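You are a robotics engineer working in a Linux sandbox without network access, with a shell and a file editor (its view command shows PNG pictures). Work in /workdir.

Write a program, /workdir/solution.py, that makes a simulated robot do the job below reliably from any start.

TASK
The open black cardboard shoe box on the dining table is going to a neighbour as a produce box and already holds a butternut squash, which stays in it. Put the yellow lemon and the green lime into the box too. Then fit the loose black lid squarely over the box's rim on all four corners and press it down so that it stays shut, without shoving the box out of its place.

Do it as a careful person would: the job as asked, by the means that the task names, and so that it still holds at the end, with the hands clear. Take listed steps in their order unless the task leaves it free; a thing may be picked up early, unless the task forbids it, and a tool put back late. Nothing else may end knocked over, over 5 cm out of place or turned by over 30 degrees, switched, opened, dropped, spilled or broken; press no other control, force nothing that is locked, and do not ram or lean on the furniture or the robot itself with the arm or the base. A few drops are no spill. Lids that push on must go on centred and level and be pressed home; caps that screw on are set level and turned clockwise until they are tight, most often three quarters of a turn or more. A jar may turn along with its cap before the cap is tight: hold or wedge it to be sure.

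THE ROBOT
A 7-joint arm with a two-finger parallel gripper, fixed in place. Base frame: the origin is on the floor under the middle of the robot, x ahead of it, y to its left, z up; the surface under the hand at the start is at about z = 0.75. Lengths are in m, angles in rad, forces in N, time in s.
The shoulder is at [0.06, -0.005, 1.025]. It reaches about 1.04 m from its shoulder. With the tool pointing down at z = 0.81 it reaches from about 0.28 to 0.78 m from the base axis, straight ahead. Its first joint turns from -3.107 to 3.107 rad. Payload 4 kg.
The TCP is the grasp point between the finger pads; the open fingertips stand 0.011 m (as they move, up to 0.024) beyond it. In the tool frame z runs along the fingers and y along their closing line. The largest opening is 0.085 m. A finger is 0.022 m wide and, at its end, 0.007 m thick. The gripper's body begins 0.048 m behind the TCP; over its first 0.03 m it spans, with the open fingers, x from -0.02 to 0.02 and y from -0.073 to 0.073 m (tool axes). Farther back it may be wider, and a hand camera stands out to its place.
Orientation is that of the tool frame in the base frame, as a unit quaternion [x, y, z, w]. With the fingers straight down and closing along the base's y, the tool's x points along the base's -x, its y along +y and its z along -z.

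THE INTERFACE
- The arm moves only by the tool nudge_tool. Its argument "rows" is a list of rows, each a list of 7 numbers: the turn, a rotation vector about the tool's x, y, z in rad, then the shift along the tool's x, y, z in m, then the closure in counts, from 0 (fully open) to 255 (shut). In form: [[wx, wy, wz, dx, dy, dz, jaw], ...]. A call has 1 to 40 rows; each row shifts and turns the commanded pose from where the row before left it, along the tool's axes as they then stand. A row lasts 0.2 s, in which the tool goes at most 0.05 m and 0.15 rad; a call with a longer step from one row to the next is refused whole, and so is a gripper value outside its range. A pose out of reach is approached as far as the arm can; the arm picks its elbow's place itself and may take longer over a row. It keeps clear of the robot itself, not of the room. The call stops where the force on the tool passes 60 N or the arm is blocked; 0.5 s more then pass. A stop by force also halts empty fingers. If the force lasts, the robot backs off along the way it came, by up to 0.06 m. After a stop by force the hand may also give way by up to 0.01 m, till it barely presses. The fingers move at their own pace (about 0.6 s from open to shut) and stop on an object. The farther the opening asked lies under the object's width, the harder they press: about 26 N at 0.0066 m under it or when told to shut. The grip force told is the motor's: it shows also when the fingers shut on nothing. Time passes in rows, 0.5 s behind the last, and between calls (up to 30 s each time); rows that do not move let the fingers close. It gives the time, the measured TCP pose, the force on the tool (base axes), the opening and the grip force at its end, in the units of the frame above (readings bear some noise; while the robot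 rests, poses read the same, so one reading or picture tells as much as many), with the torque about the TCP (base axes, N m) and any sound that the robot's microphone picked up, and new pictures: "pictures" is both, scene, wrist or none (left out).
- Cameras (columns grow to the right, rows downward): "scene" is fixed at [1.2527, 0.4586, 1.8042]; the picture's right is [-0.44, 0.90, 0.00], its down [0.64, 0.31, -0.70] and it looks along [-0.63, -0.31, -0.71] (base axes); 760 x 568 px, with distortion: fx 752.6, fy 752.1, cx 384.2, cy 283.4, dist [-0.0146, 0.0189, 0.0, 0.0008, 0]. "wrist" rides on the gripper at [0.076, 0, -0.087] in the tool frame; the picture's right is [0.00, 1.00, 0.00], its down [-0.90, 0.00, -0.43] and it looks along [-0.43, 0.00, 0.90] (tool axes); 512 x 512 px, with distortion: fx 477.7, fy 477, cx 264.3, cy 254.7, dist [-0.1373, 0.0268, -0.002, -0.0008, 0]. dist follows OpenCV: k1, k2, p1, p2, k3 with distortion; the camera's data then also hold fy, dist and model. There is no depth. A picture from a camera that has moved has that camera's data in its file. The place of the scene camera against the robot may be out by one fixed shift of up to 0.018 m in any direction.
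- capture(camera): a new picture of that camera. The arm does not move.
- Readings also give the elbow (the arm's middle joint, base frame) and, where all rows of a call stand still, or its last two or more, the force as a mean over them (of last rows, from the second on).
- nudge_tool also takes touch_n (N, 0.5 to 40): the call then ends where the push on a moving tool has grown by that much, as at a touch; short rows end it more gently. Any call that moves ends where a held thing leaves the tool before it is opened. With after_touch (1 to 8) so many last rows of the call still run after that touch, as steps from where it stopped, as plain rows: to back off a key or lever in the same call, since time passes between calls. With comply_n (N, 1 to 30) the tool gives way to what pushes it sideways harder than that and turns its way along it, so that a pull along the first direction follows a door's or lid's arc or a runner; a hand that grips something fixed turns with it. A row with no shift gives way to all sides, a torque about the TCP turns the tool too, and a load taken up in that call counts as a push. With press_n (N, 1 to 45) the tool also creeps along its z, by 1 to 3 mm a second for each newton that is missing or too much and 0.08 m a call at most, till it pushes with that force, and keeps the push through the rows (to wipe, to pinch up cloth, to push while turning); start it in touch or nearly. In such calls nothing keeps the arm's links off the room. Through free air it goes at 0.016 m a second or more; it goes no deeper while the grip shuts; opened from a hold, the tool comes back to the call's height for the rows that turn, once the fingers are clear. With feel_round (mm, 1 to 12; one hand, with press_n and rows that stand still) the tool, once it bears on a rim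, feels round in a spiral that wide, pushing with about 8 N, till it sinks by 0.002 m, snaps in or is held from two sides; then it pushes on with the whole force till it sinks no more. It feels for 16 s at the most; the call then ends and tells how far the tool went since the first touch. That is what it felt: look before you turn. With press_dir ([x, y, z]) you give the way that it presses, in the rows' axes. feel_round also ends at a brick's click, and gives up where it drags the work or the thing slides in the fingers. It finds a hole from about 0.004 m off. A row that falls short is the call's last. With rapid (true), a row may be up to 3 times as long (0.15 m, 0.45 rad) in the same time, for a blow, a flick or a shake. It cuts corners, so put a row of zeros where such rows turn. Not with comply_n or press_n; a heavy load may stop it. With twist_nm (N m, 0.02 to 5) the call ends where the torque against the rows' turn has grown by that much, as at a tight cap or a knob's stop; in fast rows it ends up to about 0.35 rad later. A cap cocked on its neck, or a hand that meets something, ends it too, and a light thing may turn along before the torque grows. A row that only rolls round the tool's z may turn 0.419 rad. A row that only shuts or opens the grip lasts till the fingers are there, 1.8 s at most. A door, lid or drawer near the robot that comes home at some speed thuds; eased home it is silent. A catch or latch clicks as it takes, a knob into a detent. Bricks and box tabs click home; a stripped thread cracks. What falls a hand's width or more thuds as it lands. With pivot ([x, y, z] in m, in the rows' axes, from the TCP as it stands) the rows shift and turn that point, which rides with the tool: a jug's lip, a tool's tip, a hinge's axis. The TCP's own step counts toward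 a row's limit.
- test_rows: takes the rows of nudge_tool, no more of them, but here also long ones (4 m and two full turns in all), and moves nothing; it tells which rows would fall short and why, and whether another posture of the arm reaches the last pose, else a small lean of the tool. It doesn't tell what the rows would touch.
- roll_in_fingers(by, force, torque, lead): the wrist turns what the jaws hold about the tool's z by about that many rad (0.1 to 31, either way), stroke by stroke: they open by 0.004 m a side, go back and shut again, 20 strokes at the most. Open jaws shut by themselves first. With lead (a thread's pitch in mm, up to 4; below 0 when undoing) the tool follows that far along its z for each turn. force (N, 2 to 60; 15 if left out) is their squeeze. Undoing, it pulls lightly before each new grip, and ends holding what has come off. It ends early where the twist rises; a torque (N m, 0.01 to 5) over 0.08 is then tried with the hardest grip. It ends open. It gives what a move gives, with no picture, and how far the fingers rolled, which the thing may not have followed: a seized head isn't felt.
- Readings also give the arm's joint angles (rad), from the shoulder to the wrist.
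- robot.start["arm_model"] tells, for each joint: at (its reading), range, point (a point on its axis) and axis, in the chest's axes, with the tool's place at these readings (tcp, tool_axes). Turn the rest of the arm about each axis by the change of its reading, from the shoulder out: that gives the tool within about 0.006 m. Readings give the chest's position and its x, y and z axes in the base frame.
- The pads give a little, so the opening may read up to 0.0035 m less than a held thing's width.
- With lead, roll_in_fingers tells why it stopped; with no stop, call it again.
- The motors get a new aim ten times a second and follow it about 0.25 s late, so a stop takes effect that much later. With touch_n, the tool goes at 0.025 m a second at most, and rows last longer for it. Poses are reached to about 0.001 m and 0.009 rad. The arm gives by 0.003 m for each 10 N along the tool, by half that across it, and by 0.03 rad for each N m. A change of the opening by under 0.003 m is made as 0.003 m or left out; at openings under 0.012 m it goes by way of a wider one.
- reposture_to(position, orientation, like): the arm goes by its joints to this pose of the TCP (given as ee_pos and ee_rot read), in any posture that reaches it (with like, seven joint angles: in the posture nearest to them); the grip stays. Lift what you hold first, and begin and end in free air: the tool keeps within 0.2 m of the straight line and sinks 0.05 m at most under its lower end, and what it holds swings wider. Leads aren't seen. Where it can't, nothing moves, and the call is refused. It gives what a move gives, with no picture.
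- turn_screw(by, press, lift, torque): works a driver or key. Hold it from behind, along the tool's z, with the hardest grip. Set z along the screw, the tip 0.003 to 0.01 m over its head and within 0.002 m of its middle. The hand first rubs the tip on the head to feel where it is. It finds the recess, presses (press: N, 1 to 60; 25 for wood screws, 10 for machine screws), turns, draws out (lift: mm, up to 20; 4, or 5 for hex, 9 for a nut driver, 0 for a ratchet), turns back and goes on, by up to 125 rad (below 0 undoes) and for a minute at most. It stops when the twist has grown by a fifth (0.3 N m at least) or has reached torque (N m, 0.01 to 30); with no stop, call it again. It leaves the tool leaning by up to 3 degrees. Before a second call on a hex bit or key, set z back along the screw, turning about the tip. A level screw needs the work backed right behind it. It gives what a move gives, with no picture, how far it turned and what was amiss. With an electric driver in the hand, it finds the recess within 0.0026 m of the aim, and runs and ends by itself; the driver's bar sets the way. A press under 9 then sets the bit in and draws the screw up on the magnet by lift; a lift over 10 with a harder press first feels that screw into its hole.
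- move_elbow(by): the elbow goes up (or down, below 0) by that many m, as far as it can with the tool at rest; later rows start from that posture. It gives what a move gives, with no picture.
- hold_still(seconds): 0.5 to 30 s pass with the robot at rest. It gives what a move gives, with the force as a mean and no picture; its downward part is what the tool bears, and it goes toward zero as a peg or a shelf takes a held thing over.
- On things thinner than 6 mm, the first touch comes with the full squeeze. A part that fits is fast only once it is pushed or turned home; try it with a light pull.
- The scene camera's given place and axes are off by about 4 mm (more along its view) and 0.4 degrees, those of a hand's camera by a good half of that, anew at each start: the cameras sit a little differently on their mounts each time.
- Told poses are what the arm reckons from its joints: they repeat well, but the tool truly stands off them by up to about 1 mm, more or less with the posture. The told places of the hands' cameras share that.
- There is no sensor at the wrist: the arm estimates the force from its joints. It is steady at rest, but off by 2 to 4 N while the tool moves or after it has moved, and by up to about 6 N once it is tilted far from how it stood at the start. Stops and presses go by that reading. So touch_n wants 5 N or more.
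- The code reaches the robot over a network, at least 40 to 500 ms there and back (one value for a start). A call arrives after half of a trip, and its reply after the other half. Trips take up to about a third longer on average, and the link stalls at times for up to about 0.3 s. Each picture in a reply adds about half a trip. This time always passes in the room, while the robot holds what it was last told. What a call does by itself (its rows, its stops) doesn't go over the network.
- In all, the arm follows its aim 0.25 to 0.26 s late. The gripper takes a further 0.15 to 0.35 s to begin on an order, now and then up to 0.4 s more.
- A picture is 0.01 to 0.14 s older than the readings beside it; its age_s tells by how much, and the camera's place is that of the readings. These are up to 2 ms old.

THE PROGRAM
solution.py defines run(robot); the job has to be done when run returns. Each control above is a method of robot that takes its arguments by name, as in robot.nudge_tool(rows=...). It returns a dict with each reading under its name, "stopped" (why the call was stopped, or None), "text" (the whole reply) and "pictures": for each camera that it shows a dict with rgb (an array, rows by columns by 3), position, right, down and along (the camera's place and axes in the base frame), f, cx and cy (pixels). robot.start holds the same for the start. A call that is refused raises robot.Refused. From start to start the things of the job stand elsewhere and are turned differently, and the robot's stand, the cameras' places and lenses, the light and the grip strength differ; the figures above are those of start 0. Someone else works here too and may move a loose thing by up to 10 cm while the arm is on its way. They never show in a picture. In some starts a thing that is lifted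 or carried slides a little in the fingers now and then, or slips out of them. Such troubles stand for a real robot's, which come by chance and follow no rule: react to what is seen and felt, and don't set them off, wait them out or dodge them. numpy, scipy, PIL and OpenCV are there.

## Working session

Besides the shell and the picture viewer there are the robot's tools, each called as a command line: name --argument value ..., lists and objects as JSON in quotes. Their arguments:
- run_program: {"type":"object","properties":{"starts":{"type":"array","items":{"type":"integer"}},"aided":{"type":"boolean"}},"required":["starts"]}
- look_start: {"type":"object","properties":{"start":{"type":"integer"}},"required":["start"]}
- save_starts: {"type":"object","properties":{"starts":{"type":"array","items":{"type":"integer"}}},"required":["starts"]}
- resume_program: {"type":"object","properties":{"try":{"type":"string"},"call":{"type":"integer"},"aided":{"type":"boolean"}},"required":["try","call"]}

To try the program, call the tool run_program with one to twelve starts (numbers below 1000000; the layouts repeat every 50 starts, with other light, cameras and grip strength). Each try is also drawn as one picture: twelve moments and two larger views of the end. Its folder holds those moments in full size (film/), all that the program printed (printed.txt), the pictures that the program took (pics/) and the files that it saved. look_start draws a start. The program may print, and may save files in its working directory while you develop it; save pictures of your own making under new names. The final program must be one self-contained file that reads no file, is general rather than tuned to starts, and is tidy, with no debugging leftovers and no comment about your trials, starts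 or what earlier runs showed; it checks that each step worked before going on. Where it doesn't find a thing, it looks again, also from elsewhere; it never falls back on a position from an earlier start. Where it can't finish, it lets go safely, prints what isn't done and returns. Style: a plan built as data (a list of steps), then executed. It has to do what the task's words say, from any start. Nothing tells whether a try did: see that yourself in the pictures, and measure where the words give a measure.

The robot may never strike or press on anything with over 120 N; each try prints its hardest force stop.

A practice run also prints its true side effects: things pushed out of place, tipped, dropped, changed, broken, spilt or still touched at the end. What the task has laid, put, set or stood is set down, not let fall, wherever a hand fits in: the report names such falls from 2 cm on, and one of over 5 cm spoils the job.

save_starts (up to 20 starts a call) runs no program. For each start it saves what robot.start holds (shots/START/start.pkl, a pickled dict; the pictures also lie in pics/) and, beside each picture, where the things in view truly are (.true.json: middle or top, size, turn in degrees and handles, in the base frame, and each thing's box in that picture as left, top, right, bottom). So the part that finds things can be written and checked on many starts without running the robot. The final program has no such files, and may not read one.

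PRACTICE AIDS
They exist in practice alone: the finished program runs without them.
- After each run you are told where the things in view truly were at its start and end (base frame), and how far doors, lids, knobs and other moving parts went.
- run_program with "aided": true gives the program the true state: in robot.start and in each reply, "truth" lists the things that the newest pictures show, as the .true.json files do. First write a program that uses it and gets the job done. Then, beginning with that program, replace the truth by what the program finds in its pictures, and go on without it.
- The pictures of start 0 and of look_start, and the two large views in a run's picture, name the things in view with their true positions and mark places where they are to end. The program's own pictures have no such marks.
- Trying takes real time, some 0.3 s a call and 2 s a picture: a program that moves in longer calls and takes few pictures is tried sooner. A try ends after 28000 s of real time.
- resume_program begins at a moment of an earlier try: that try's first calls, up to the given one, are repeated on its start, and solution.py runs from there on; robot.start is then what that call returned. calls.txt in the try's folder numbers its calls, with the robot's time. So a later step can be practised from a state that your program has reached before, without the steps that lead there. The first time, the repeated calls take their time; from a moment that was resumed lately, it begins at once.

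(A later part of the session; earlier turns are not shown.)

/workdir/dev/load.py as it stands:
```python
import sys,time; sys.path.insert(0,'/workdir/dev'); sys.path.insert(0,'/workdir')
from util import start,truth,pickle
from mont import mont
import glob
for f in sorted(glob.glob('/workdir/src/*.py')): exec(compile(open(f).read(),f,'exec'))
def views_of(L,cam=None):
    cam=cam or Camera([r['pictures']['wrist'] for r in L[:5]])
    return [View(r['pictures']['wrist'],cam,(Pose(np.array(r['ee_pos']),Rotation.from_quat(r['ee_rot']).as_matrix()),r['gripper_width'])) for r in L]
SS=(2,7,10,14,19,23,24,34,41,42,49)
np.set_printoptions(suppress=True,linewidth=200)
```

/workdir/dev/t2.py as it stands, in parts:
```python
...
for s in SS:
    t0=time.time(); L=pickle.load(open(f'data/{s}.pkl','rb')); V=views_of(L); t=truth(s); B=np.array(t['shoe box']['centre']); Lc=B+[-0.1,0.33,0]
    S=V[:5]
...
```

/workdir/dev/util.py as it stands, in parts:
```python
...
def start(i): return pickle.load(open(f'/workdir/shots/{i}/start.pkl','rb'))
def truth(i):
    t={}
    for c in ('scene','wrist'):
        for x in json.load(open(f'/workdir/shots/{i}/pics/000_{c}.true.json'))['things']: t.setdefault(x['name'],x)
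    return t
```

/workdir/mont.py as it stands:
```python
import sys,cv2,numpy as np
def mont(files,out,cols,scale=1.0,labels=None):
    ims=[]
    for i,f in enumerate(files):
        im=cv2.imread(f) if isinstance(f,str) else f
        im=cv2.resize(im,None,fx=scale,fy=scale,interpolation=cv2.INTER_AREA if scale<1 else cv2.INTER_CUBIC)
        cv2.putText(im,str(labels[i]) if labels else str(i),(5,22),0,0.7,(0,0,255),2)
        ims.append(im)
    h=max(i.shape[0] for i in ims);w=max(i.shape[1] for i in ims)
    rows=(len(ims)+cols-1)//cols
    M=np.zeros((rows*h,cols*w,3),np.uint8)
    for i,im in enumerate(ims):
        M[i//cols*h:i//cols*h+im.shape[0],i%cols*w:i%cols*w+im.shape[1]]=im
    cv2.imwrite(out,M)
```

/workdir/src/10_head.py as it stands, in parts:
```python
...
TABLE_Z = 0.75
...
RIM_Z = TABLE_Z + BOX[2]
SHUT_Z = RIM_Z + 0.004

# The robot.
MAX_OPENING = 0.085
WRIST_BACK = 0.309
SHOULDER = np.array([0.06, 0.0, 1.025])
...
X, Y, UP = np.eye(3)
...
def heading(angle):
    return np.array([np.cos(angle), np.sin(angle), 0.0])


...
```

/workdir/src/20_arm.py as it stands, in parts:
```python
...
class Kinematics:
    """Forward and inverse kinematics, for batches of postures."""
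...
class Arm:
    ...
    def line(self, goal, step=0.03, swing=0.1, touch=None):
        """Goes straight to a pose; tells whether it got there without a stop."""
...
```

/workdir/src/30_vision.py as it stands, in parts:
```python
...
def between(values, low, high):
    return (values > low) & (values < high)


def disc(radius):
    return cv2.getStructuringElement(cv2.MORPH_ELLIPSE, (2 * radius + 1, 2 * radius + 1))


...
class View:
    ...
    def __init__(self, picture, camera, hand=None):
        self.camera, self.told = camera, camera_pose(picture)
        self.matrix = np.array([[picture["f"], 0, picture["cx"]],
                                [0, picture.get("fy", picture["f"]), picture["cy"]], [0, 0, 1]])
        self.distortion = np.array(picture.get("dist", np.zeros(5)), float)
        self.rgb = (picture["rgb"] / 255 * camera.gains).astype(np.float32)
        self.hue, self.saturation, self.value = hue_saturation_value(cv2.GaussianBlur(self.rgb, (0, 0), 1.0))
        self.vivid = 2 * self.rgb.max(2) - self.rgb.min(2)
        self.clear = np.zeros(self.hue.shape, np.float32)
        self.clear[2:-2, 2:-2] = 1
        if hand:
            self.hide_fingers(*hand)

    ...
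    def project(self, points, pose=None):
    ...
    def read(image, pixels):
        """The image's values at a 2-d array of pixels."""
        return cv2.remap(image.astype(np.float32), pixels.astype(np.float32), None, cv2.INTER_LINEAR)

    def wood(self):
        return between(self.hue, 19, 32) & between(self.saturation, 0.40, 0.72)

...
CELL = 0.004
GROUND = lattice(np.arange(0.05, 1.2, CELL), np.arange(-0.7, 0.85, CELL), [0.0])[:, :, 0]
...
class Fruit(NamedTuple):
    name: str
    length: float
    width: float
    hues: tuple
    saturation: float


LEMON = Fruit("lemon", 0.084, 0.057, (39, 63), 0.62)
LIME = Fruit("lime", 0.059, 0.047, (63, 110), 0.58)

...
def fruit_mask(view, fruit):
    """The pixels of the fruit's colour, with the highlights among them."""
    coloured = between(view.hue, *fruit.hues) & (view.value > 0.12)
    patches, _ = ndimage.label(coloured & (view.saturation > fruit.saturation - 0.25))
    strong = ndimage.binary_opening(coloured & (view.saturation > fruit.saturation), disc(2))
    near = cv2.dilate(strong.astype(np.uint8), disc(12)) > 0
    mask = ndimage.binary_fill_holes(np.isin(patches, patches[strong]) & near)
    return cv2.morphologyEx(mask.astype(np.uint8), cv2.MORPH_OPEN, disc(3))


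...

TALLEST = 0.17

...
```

View /workdir/v/a.png

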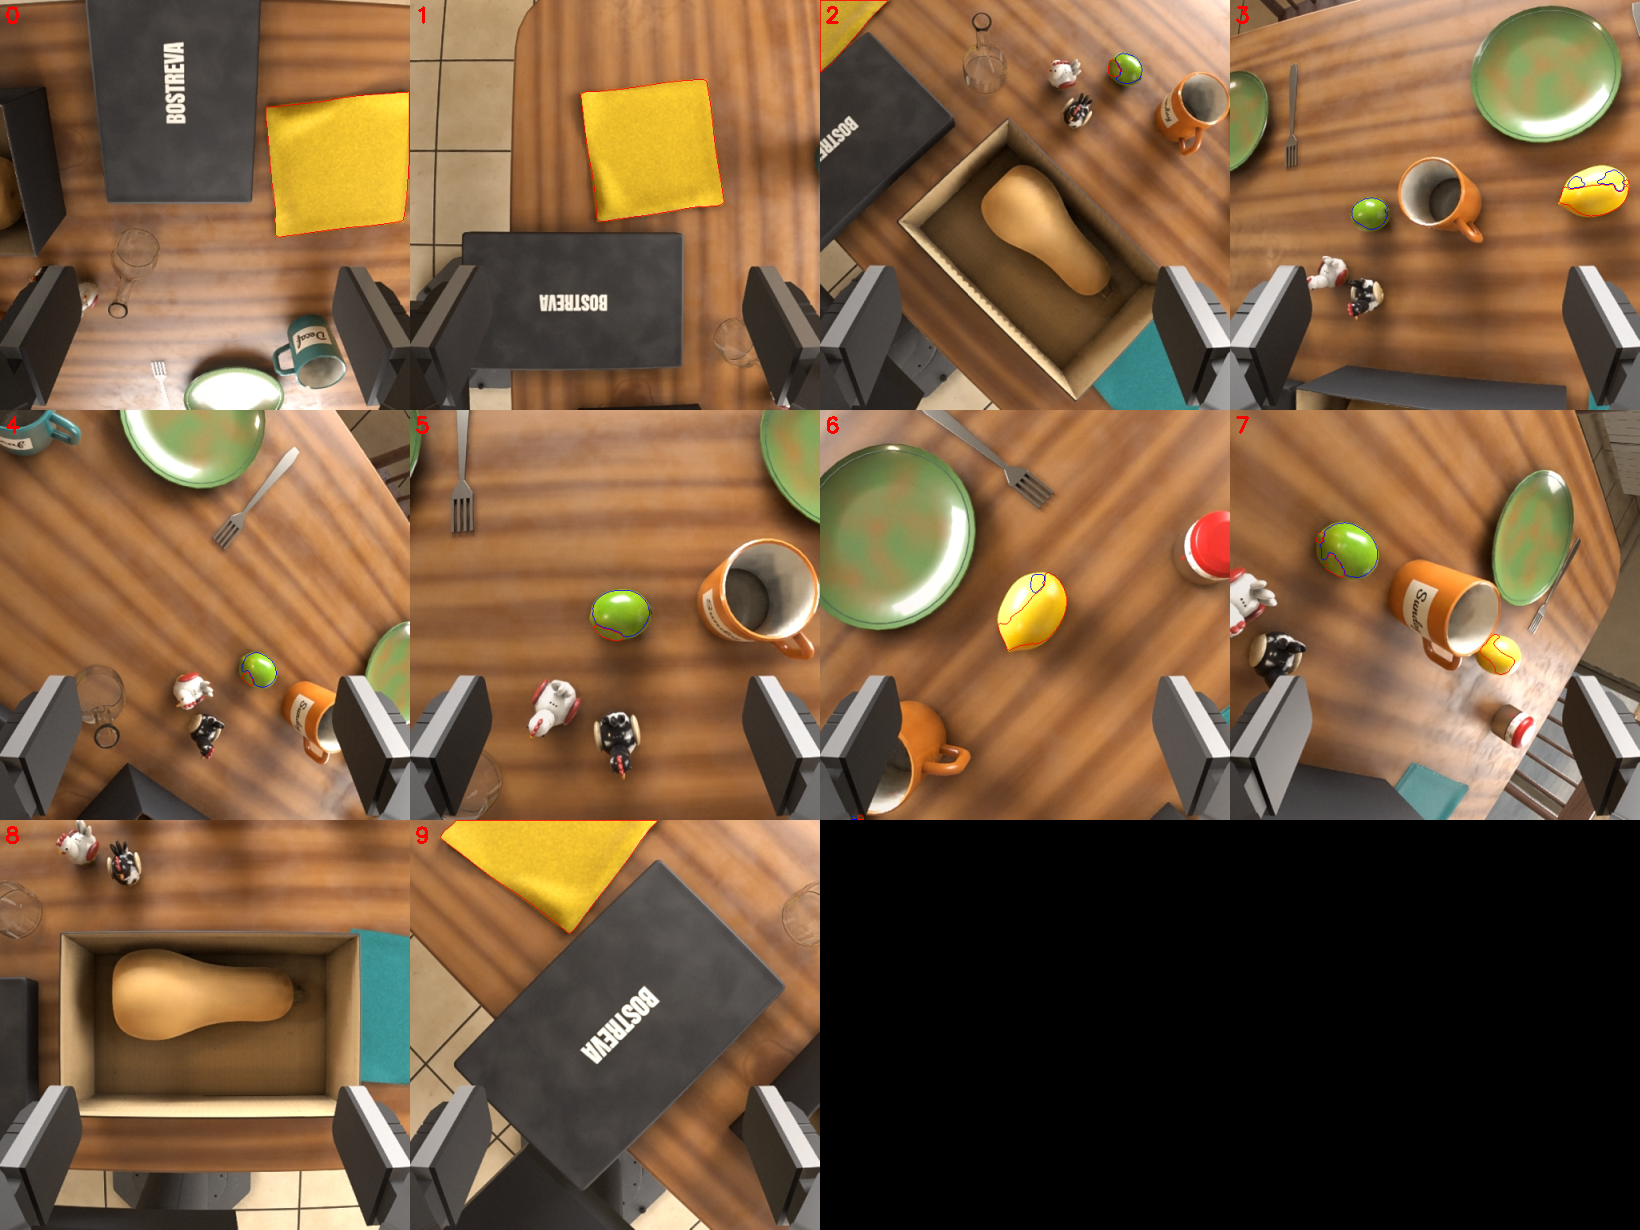

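```bash
cd /workdir; python - <<'E'
s=open('src/30_vision.py').read()
s=s.replace('''        self.rgb = (picture["rgb"] / 255 * camera.gains).astype(np.float32)
''','''        raw = picture["rgb"] / 255
        self.rgb = np.where(raw > 0.97, raw, np.minimum(raw * camera.gains, 1)).astype(np.float32)
''')
s=s.replace('''    coloured = between(view.hue, *fruit.hues) & (view.value > 0.12)
    patches, _ = ndimage.label(coloured & (view.saturation > fruit.saturation - 0.25))
    strong = ndimage.binary_opening(coloured & (view.saturation > fruit.saturation), disc(2))
    near = cv2.dilate(strong.astype(np.uint8), disc(12)) > 0
''','''    lit = view.value > 0.12
    patches, _ = ndimage.label(lit & between(view.hue, *fruit.hues) & (view.saturation > fruit.saturation - 0.3))
    strong = lit & between(view.hue, *fruit.core_hues) & (view.saturation > fruit.saturation)
    strong = ndimage.binary_opening(strong, disc(2))
    near = cv2.dilate(strong.astype(np.uint8), disc(18)) > 0
''')
s=s.replace('''    hues: tuple
''','''    hues: tuple
    core_hues: tuple
''')
s=s.replace("(39, 63), 0.62","(39, 66), (41, 58), 0.66").replace("(63, 110), 0.58","(48, 110), (67, 105), 0.58")
open('src/30_vision.py','w').write(s)
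E
python dev/t2.py
```

```text
2 [1.   0.96 0.97] coarse [0. 0.] [0. 2.] edge -0.196 0.0 fine [-0.9  0.5] -0.03 [-0.   0.2] -0.13 [0.91 0.74] [ 2.5  0.7 -4.4 -3.9 -4.8  1.9] sq [35.  5.] -90 3.7s
      lemon 6 false 0 [ 1.9  1.8 -1.5] 1.8 yaw 0 [0.94 0.92 0.94 0.96 1.   0.94]
      lime 8 false 0 [ 0.3  0.2 -0.2] 1.1 yaw 1 [0.91 0.9  0.91 0.92 0.92 0.93 0.91 1.02]
7 [1.   0.98 0.97] coarse [-6.  4.] [-6. -2.] edge -0.202 0.0 fine [-1.8 -0.3] -0.08 [-1.7  0.2] -0.11 [0.89 0.89] [ 3.5 -1.3 -0.  -2.2  0.6  0.9] sq [34.  4.] -90 3.2s
      lemon 4 false 0 [-0.2 -4.8 -0.8] 1.4 yaw -3 [0.96 0.93 0.95 0.94]
      lime 2 false 0 [-1.6 -1.   1.3] 0.5 yaw -3 [0.93 0.94]
10 [1.   1.05 1.06] coarse [2. 2.] [2. 0.] edge -0.198 -0.5 fine [ 0.7 -1.1] -0.04 [ 1.1 -0.7] -0.02 [0.91 0.87] [ 3.3 -0.3  0.1 -2.2 -0.7  3.1] sq [36.  3.] -90 3.1s
      lemon 6 false 0 [ 4.5 -1.4  0.4] 1.6 yaw 0 [0.95 0.94 0.95 0.95 0.97 1.04]
      lime 7 false 0 [ 1.1 -1.3  0.8] 3.5 yaw 0 [0.99 0.91 0.93 0.93 0.93 1.   0.94]
14 [1.   0.95 0.87] coarse [-2. -2.] [ 2. -4.] edge -0.198 0.0 fine [-0.5 -1.3] -0.08 [ 0.4 -0.8] -0.13 [0.97 0.76] [-0.  -0.6 -2.  -0.1  0.6  3.2] sq [35.  3.] -90 3.3s
      lemon 6 false 0 [-0.9  0.7 -2.3] 0.8 yaw -4 [0.94 0.94 0.98 0.95 0.95 1.07]
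      lime 6 false 0 [-0.4 -1.3  0.3] 0.5 yaw -7 [0.93 0.92 0.93 0.94 0.94 0.93]
19 [1.   0.99 1.01] coarse [2. 4.] [2. 2.] edge -0.198 0.5 fine [1.9 1.1] -0.03 [2.1 1.7] -0.13 [0.93 0.82] [ 0.7  0.6 -2.  -3.4  1.3 -1.4] sq [37.  6.] -90 3.4s
      lemon 5 false 0 [4.1 2.  0.7] 4.9 yaw 15 [0.99 1.07 1.02 1.19 1.15]
      lime 6 false 0 [ 3.4  0.7 -0.8] 1.0 yaw 2 [0.93 0.95 0.94 0.94 1.03 0.94]
23 [1.   0.94 0.86] coarse [ 4. -2.] [4. 4.] edge -0.2 -0.5 fine [ 0.1 -1.2] -0.16 [ 0.9 -0.6] -0.23 [0.98 0.9 ] [-1.1  3.3  4.7 -2.4 -5.8  1.3] sq [36.  3.] -90 3.8s
      lemon 4 false 0 [ 3.1 -0.7 -0.6] 2.9 yaw 2 [0.94 1.   0.96 1.1 ]
      lime 5 false 0 [ 1.3 -0.6 -0.2] 0.7 yaw -3 [0.98 0.93 0.94 0.94 0.95]
24 [1.   0.99 1.02] coarse [-2.  0.] [-2. -2.] edge -0.198 0.0 fine [0.  0.3] -0.08 [0.7 1. ] -0.1 [0.9  0.88] [ 0.5 -2.2 -3.9 -2.3 -0.6 -0.4] sq [36.  5.] -90 3.6s
      lemon 4 false 0 [ 1.  -4.5  1.6] 1.9 yaw -3 [1.   0.96 1.01 1.07]
      lime 6 false 0 [ 0.4 -0.7 -0.2] 0.9 yaw 1 [0.95 0.93 0.95 0.95 0.98 0.95]
34 [1.   1.05 1.08] coarse [-4.  2.] [0. 0.] edge -0.2 0.0 fine [-0.5 -0.1] -0.06 [-0.6  1.3] -0.12 [0.97 0.91] [ 2.   0.1 -4.4  2.5  1.8 -2.4] sq [35.  4.] -90 3.3s
      lemon 2 false 0 [-2.6 -2.9  6.6] 0.2 yaw -8 [1.1  1.09]
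      lime 5 false 0 [ 1.1 -0.5  0.4] 1.4 yaw -3 [0.92 0.94 0.94 0.95 0.97]
41 [1.   1.06 1.09] coarse [4. 2.] [0. 4.] edge -0.192 0.5 fine [ 0.4 -1.1] 0.01 [ 0.8 -1.1] 0.04 [0.84 0.81] [-0.4  3.3 -4.6 -5.5 -1.4  0.9] sq [36.  3.] -90 3.4s
      lemon 4 false 0 [ 2.  -4.2 -1.4] 1.1 yaw -1 [0.98 0.94 0.95 0.94]
      lime 2 false 0 [ 0.3 -0.8  1.2] 0.2 yaw -2 [0.93 0.93]
42 [1.   0.97 0.89] coarse [ 0. -4.] [ 0. -2.] edge -0.196 0.0 fine [ 0.6 -1.7] -0.12 [ 1.2 -1.4] -0.23 [0.96 0.87] [ 1.4  0.2 -5.8 -0.3 -5.4  0.4] sq [36.  3.] -90 3.4s
      lemon 4 false 0 [ 3.8 -2.3 -0.7] 1.5 yaw -1 [0.95 0.95 0.96 1.06]
      lime 5 false 0 [ 1.1 -1.2  2. ] 1.5 yaw -4 [0.96 0.93 0.94 0.94 0.96]
49 [1.   0.99 1.02] coarse [ 4. -2.] [4. 0.] edge -0.192 0.0 fine [-0.5  0. ] -0.07 [-0.3  0.9] -0.07 [0.83 0.9 ] [-3.1 -0.8 -4.8 -0.9 -1.8  1.3] sq [35.  4.] -90 3.5s
      lemon 7 false 0 [0.3 0.6 0.3] 4.2 yaw 18 [1.   0.99 0.97 1.07 1.14 0.97 0.99]
      lime 4 false 0 [-0.2  1.3 -0.3] 1.1 yaw 1 [0.95 0.94 0.95 0.96]
```

View /workdir/v/a.png

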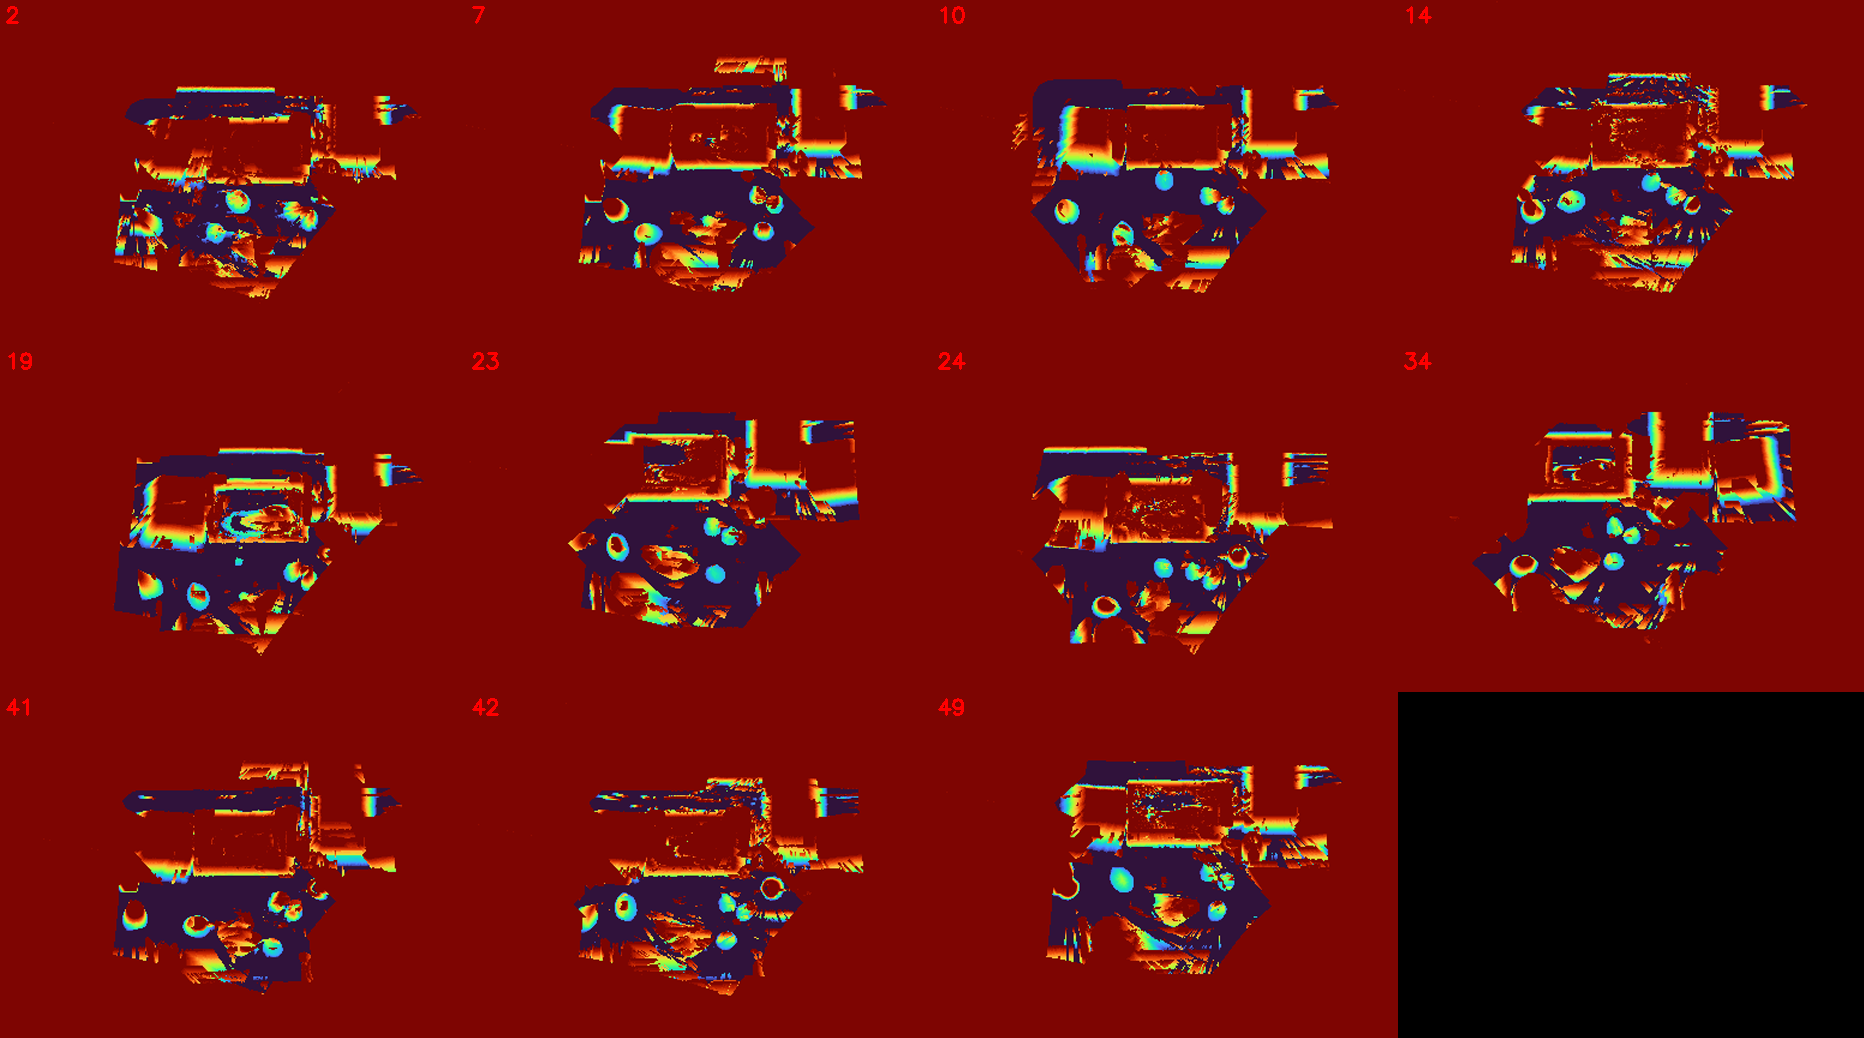

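```bash
cd /workdir; cat > dev/t3.py <<'E'
exec(open('dev/load.py').read())
ims=[];lab=[]
for s in (2,10,19,34,42):
    L=pickle.load(open(f'data/{s}.pkl','rb')); V=views_of(L)
    for view in (V[3],V[4],V[5],V[7]):
        im=(np.clip(view.rgb,0,1)*255).astype(np.uint8).copy()
        light = cv2.GaussianBlur(np.log(view.value + 0.03), (0, 0), 0.8)
        smooth = np.abs(light - cv2.GaussianBlur(light, (0, 0), 2.5)) < 0.025
        bare=cv2.erode((view.wood() & smooth & (view.clear > 0)).astype(np.uint8), disc(3))
        im[bare>0]=(im[bare>0]*0.5+np.array([0,60,127])).astype(np.uint8)
        ims.append(im[...,::-1]);lab.append(s)
mont(ims,'v/a.png',4,0.75,lab)
E
python dev/t3.py
```

```text
(no output)
```

View /workdir/v/a.png

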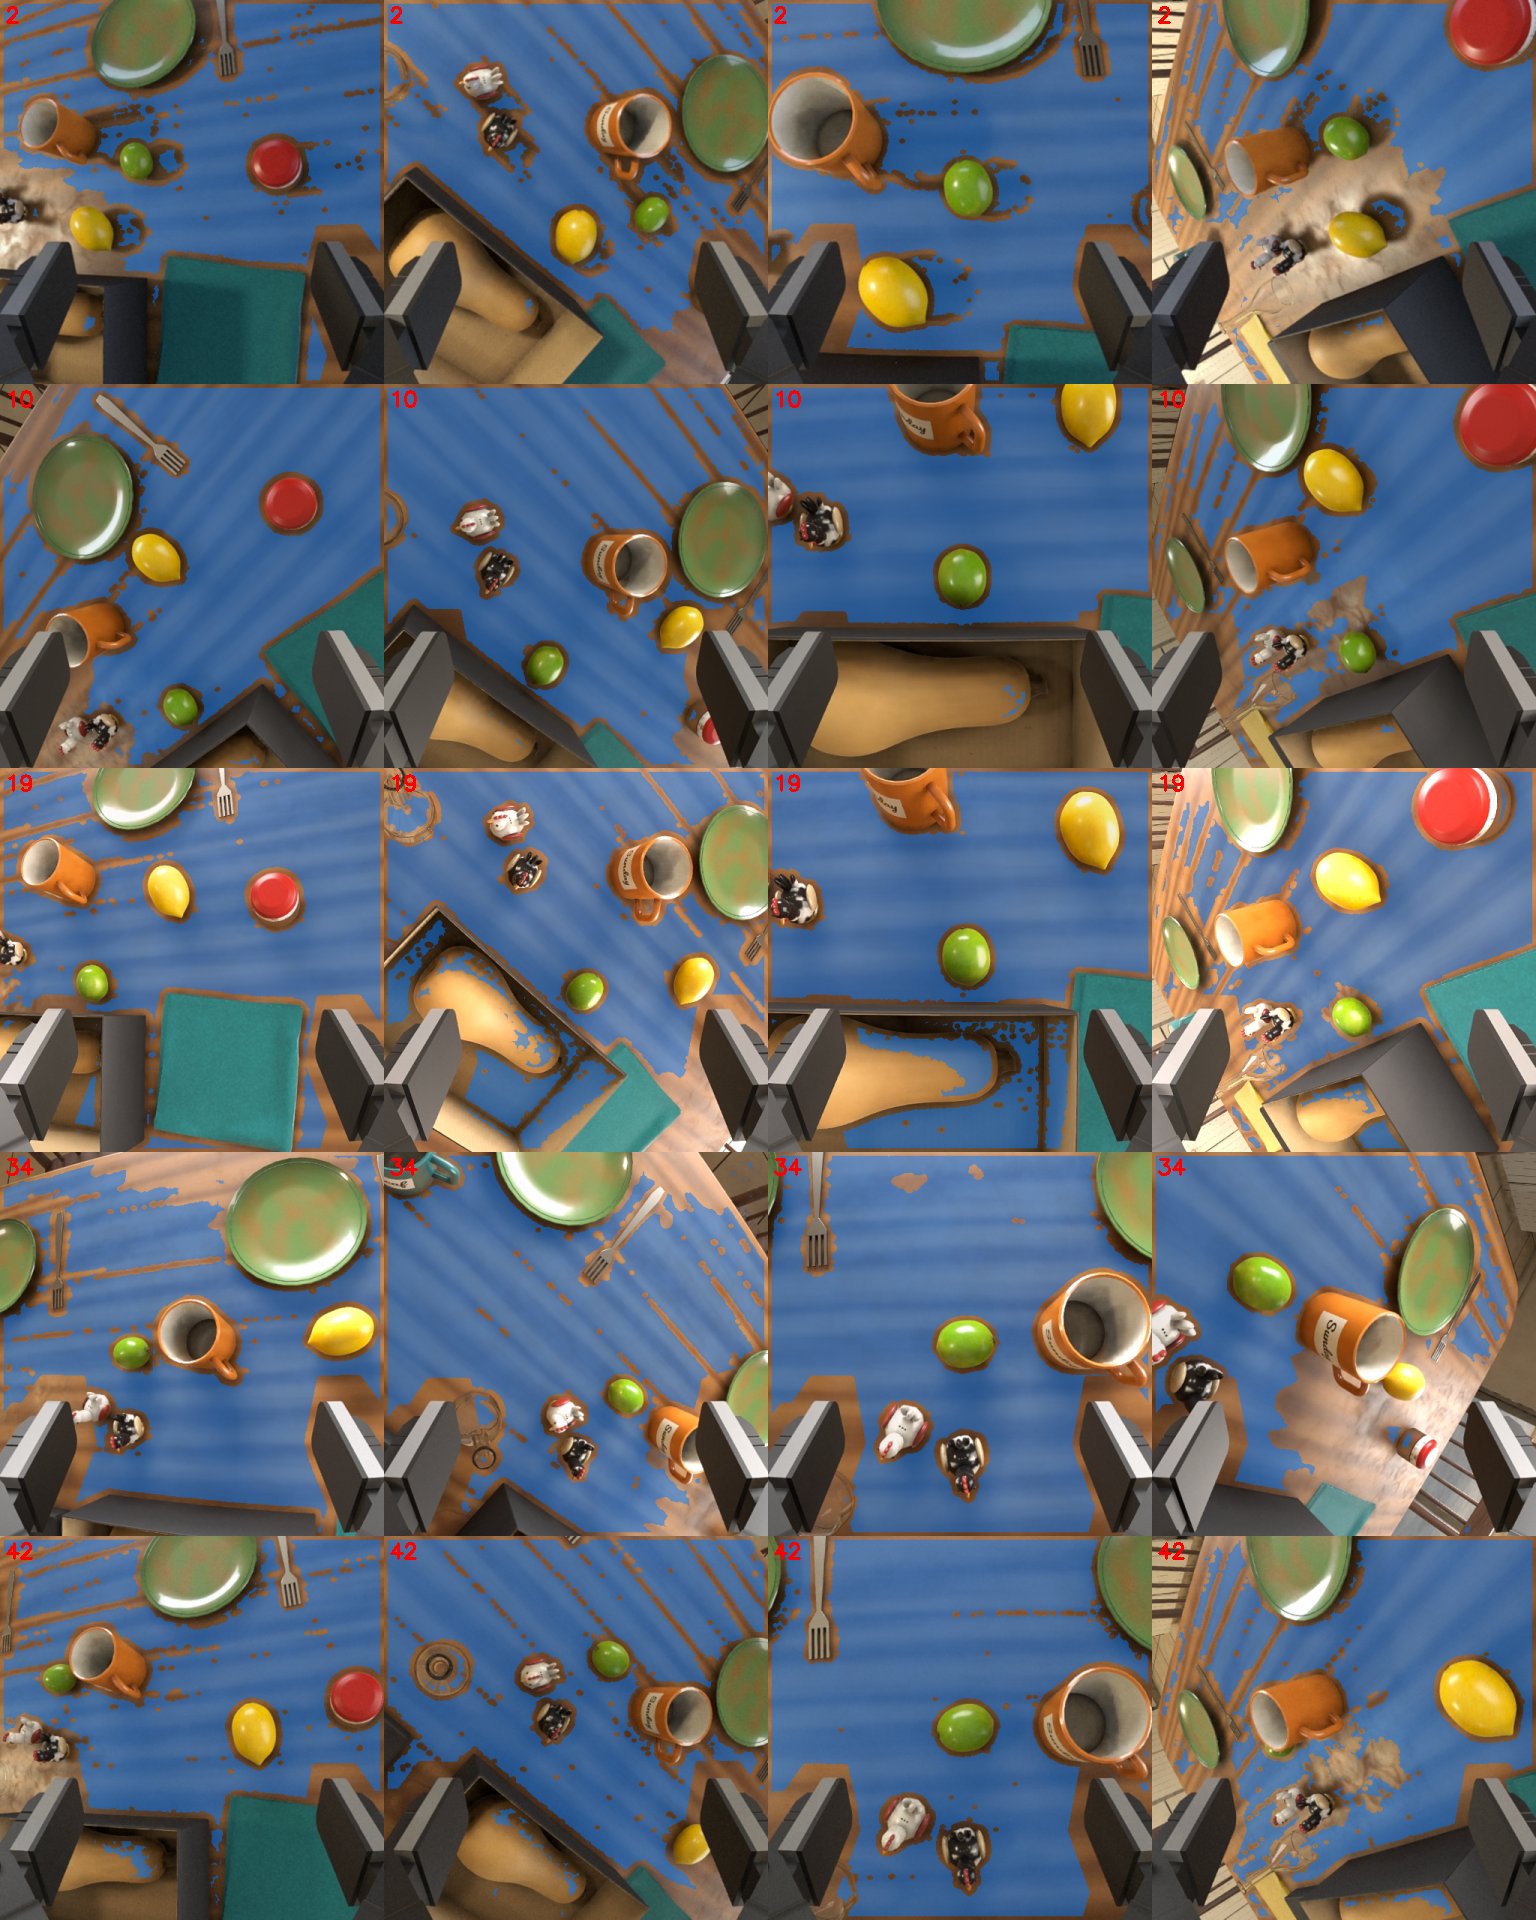

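```bash
cd /workdir; cat dev/fake.py; cat > dev/t3.py <<'E'
exec(open('dev/load.py').read())
im=np.full((700,1000,3),255,np.uint8)
P=lambda x,y:(int(500-y*1000),int(560-x*1000))
rows=[]
for s in range(50):
    t=truth(s); B=np.array(t['shoe box']['centre'])
    for n,c in (('lemon',(0,180,220)),('lime',(0,160,0))):
        if n not in t: continue
        f=np.array(t[n]['centre']); d=f-B; yaw=np.radians(t[n]['yaw']); h=heading(yaw)*t[n]['size'][0]/2
        cv2.line(im,P(*(d-h)[:2]),P(*(d+h)[:2]),c,2); cv2.putText(im,str(s),P(*d[:2]),0,0.35,(0,0,0))
        r=np.linalg.norm((f-SHOULDER)[:2]); az=np.arctan2(f[1],f[0]-.06)
        if r>0.78: rows.append((round(r,3),s,n,round((np.degrees(yaw-az)+90)%180-90)))
cv2.rectangle(im,P(-.095,-.155),P(.095,.155),(0,0,0))
for x,y,r in ((.15,.26,35),(.2,.11,25),(.23,.17,25),(.32,-.02,42),(.25,-.36,32)): cv2.circle(im,P(x,y),r,(0,0,255))
cv2.imwrite('v/a.png',im); print(sorted(rows)[::-1])
k=Kinematics(start(0)); print(k.low,k.high)
E
python dev/t3.py; ls runs/007_start15 runs/009_start15
```

```text
import sys; sys.path.insert(0,'dev')
from util import *
[(np.float64(0.867), 24, 'lemon', 90), (np.float64(0.865), 41, 'lime', 47), (np.float64(0.86), 37, 'lemon', 23), (np.float64(0.853), 9, 'lemon', 5), (np.float64(0.832), 43, 'lemon', 1), (np.float64(0.832), 42, 'lime', -86), (np.float64(0.82), 19, 'lemon', 26), (np.float64(0.817), 17, 'lemon', -59), (np.float64(0.815), 7, 'lime', 51), (np.float64(0.803), 3, 'lemon', -58), (np.float64(0.802), 21, 'lemon', 57), (np.float64(0.798), 40, 'lime', -20), (np.float64(0.794), 30, 'lime', 74), (np.float64(0.794), 12, 'lime', 71), (np.float64(0.792), 29, 'lemon', 63), (np.float64(0.791), 31, 'lemon', -9), (np.float64(0.788), 38, 'lemon', 22), (np.float64(0.786), 4, 'lime', 82), (np.float64(0.785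), 44, 'lemon', 24), (np.float64(0.783), 8, 'lemon', -87), (np.float64(0.781), 27, 'lemon', 47)]
[-3.05433 -2.19911 -3.05433  0.03491 -3.05433 -2.04204 -3.05433] [3.05433 2.19911 3.05433 2.53073 3.05433 2.04204 3.05433]
runs/007_start15:
calls.txt
film
film.png
pics
printed.txt
solution.py

runs/009_start15:
calls.txt
film
film.png
pics
printed.txt
solution.py
```

View /workdir/v/a.png

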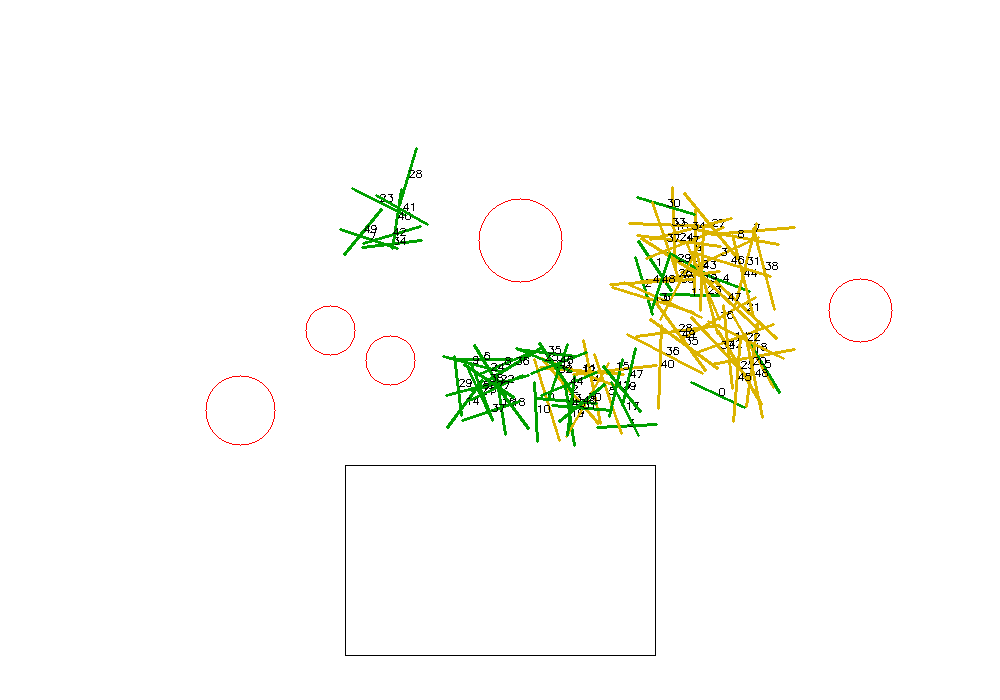

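```bash
cd /workdir; sed -n '/^def run/,$p' runs/007_start15/solution.py; cat runs/007_start15/printed.txt | cut -c1-200 | tail -20; sed -n '/^def run/,$p' runs/009_start15/solution.py;  cat runs/009_start15/printed.txt | cut -c1-420 | tail -8; cat dev/am.py | cut -c1-200
```

```text
def run(robot):
    a=Arm(robot); a.jaw=255
    # lid frame: x lateral(base x), y along, z up, origin at the far skirt's inner bottom edge middle
    L0=np.array([0.603,0.164+0.1565,0.892]); p0,R0=a.p,a.R
    def pose(pos,pitch,roll):
        T=Rot.from_euler('xy',[-np.radians(pitch),np.radians(roll)]).as_matrix()
        return np.array(pos)+T@(p0-L0),T@R0
    far=0.16+0.1555
    def go(pos,pitch,roll,**k):
        r=a.go(*pose(pos,pitch,roll),step=0.004,turn=0.02,pictures='both',**k); show(r)
    go([0.607,far+0.007,0.89],6,6)
    go([0.607,far+0.007,0.860],6,6)
    go([0.599,far-0.000,0.860],6,6)
    go([0.600,far,0.852],6,0)
    go([0.600,far,0.835],8,0)
    a.jaw=140
    r=a.go(a.p+[0,0,0.001],a.R,pictures='both'); show(r)
    r=a.go(a.p-0.03*a.R[:,2],a.R,step=0.002,pictures='both'); show(r); print(r['text'])
go [ 0.5975 -0.0084  0.9038] err [-0.2 -0.  -0.9] [-0.      0.0013 -0.0014] F [1.9, 1.1, 1.6] q [-0.693, 1.292, -0.367, 1.086, 2.3, -1.688, -2.388]
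    [('shoe box', [0.6, 0.16, 0.808], -90.0, 0, [0.311, 0.191, 0.116]), ('box lid', [0.6, 0.161, 0.885], -90.0, 6, [0.319, 0.199, 0.036])] None [-0.32, 0.26, 0.28]
go [ 0.5975 -0.0063  0.8981] err [ 0.2 -0.6  0.9] [ 0.0023  0.0012 -0.0014] F [0.3, -0.2, 1.2] q [-0.684, 1.278, -0.354, 1.094, 2.307, -1.669, -2.386]
    [('shoe box', [0.6, 0.16, 0.808], -90.0, 0, [0.311, 0.191, 0.116]), ('box lid', [0.6, 0.162, 0.876], -90.0, 8, [0.319, 0.199, 0.036])] None [-0.03, 0.13, 0.11]
go [ 0.5977 -0.0069  0.9   ] err [-0.1 -0.2 -0.4] [-0.      0.0028 -0.0002] F [-0.3, -0.4, 1.3] q [-0.684, 1.276, -0.354, 1.094, 2.307, -1.67, -2.388]
    [('shoe box', [0.6, 0.16, 0.808], -90.0, 0, [0.311, 0.191, 0.116]), ('box lid', [0.6, 0.163, 0.874], -90.0, 8, [0.319, 0.199, 0.036])] None [-0.07, 0.16, 0.12]
go [ 0.5976 -0.0368  0.9037] err [0.5 0.3 0.2] [0. 0. 0.] F [-0.8, -1.1, 1.9] q [-0.714, 1.299, -0.356, 1.012, 2.328, -1.735, -2.424]
    [('shoe box', [0.6, 0.16, 0.808], -90.0, 0, [0.311, 0.191, 0.116]), ('box lid', [0.6, 0.165, 0.867], -90.0, 6, [0.319, 0.199, 0.036])] None [-0.09, 0.27, 0.06]
time_s: 75.6
ee_pos: [0.5981, -0.0365, 0.9039]
ee_rot: [0.754, -0.002, -0.002, -0.657]
contact_force: [-0.8, -1.1, 1.9]
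torque: [-0.09, 0.27, 0.06]
gripper_width: 0.0384
grip_force: 0.1
joint angles: [-0.714, 1.299, -0.356, 1.012, 2.328, -1.735, -2.424]
elbow: [0.362, -0.269, 1.1401]
joints allow a turn about the tool's z of: [0.698, -5.76]
chest position: [-0.0, 0.0, 1.0248]
chest axes: [[1.0, 0.0, 0.0], [0.0, 1.0, 0.0], [0.0, 0.0, 1.0]]
def run(robot):
    a=Arm(robot); a.jaw=255; P=Planner(a)
    a.go(a.p+[0,-0.01,0.2],a.R)
    D=frame([0,0,-1],[0,1,0])
    q,ok=P.K.inverse(np.array([0.6,0.16,1.1]),D,[0.3,0.5,0,1.2,0,1.4,2.8]); print(q,ok)
    P.joints(q[0])
    a.go([0.6,0.345,1.0],D)
    a.go([0.6,0.345,0.872],D,step=0.01)
    for y in (0.333,0.331,0.329,0.327,0.325,0.323,0.321):
        show(a.go([0.6,y,0.872],D,step=0.002,pictures='scene'))
    a.go([0.6,0.335,0.872],D); a.go([0.6,0.335,0.95],D)
    for y in (0.03,):
        a.go([0.6,y,0.95],D)
        r=a.go([0.6,y,0.88],D,step=0.003,touch_n=6,pictures='scene'); show(r)
        for f in (10,20,35):
            a.r=robot.nudge_tool(rows=[[0,0,0,0,0,0,255]]*15,press_n=f,pictures='scene'); print(a.p,a.r['contact_force']); show(a.r)
        a.go([0.6,y,0.95],D)
  File "solution.py", line 149, in run
    a.go([0.6,y,0.95],D)
    ~~~~^^^^^^^^^^^^^^^^
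  File "solution.py", line 33, in go
    assert s.r['stopped'] or np.linalg.norm(s.p-p)<0.012
           ^^^^^^^^^^^^^^^^^^^^^^^^^^^^^^^^^^^^^^^^^^^^^
AssertionError
AM={'arm_model': {'at': [0.44331, 0.23736, -0.20961, 1.3645, 0.04835, 1.54444, 2.49076], 'range': [[-3.05433, 3.05433], [-2.19911, 2.19911], [-3.05433, 3.05433], [0.03491, 2.53073], [-3.05433, 3.05433
```

```bash
cd /workdir; python - <<'E'
s=open('src/30_vision.py').read()
i=s.index('TALLEST = 0.17')
s=s[:i]+'''def bare_table(view):
    """The pixels that show nothing but the table's top. Glass gives itself away by its edges."""
    light = cv2.GaussianBlur(np.log(view.value + 0.03), (0, 0), 0.8)
    smooth = np.abs(light - cv2.GaussianBlur(light, (0, 0), 2.5)) < 0.03
    bare = (view.wood() & smooth & (view.clear > 0)).astype(np.uint8)
    return cv2.dilate(cv2.erode(bare, disc(9)), disc(7))


def find_clutter(views):
    """Points that fill whatever stands on the table: the space through which no view sees the bare top.

    Patches as wide as a plate or a napkin are taken to be flat.
    """
    masks = [bare_table(view) for view in views]
    standing, points = np.ones(GROUND.shape[:2], np.uint8), []
    for layer, height in enumerate(np.arange(0.008, TALLEST, 0.008)):
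        cells = np.nonzero(cv2.dilate(standing, disc(1)))
        spots = GROUND[cells] + (TABLE_Z + height) * UP
        rows = np.resize(spots, (len(spots) // 1000 + 1, 1000, 3))
        free = np.any([view.read(mask, view.project(rows)) > 0.9 for view, mask in zip(views, masks)], 0)
        standing[cells] = ~free.ravel()[:len(spots)]
        if layer == 0:
            standing = cv2.morphologyEx(standing, cv2.MORPH_OPEN, disc(1))
            flat = cv2.dilate(cv2.erode(standing, disc(17)), disc(20))
        if height > FLAT:
            standing[flat > 0] = 0
        points.append(GROUND[standing > 0] + (TABLE_Z + height) * UP)
    return np.vstack(points)
'''
open('src/30_vision.py','w').write(s)
s=open('src/10_head.py').read()
s=s.replace("SHUT_Z = RIM_Z + 0.004\n","SHUT_Z = RIM_Z + 0.004\nFLAT = 0.025\nTALLEST = 0.17\n")
open('src/10_head.py','w').write(s)
E
cat > dev/t3.py <<'E'
exec(open('dev/load.py').read())
ims=[]
for s in SS:
    t0=time.time(); L=pickle.load(open(f'data/{s}.pkl','rb')); V=views_of(L); B=np.array(truth(s)['shoe box']['centre'])
    C=find_clutter(V); H=np.zeros(GROUND.shape[:2]); ij=np.round((C-GROUND[0,0])/CELL).astype(int); np.maximum.at(H,(ij[:,0],ij[:,1]),C[:,2]-.75)
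    im=cv2.applyColorMap((H/0.17*255).astype(np.uint8),cv2.COLORMAP_TURBO); i,j=np.round((B-GROUND[0,0])[:2]/CELL).astype(int)
    ims.append(np.ascontiguousarray(im[i-50:i+125,max(j-125,0):j+110][::-1,::-1])); print(len(C),round(time.time()-t0,1),end=' | ')
mont(ims,'v/a.png',4,1.9,SS)
E
python dev/t3.py
```

```text
381734 0.9 | 349393 0.7 | 360450 0.7 | 404703 0.8 | 397134 0.7 | 409912 0.8 | 407464 0.7 | 378418 0.7 | 338411 0.6 | 402213 0.7 | 379270 0.7 | 
```

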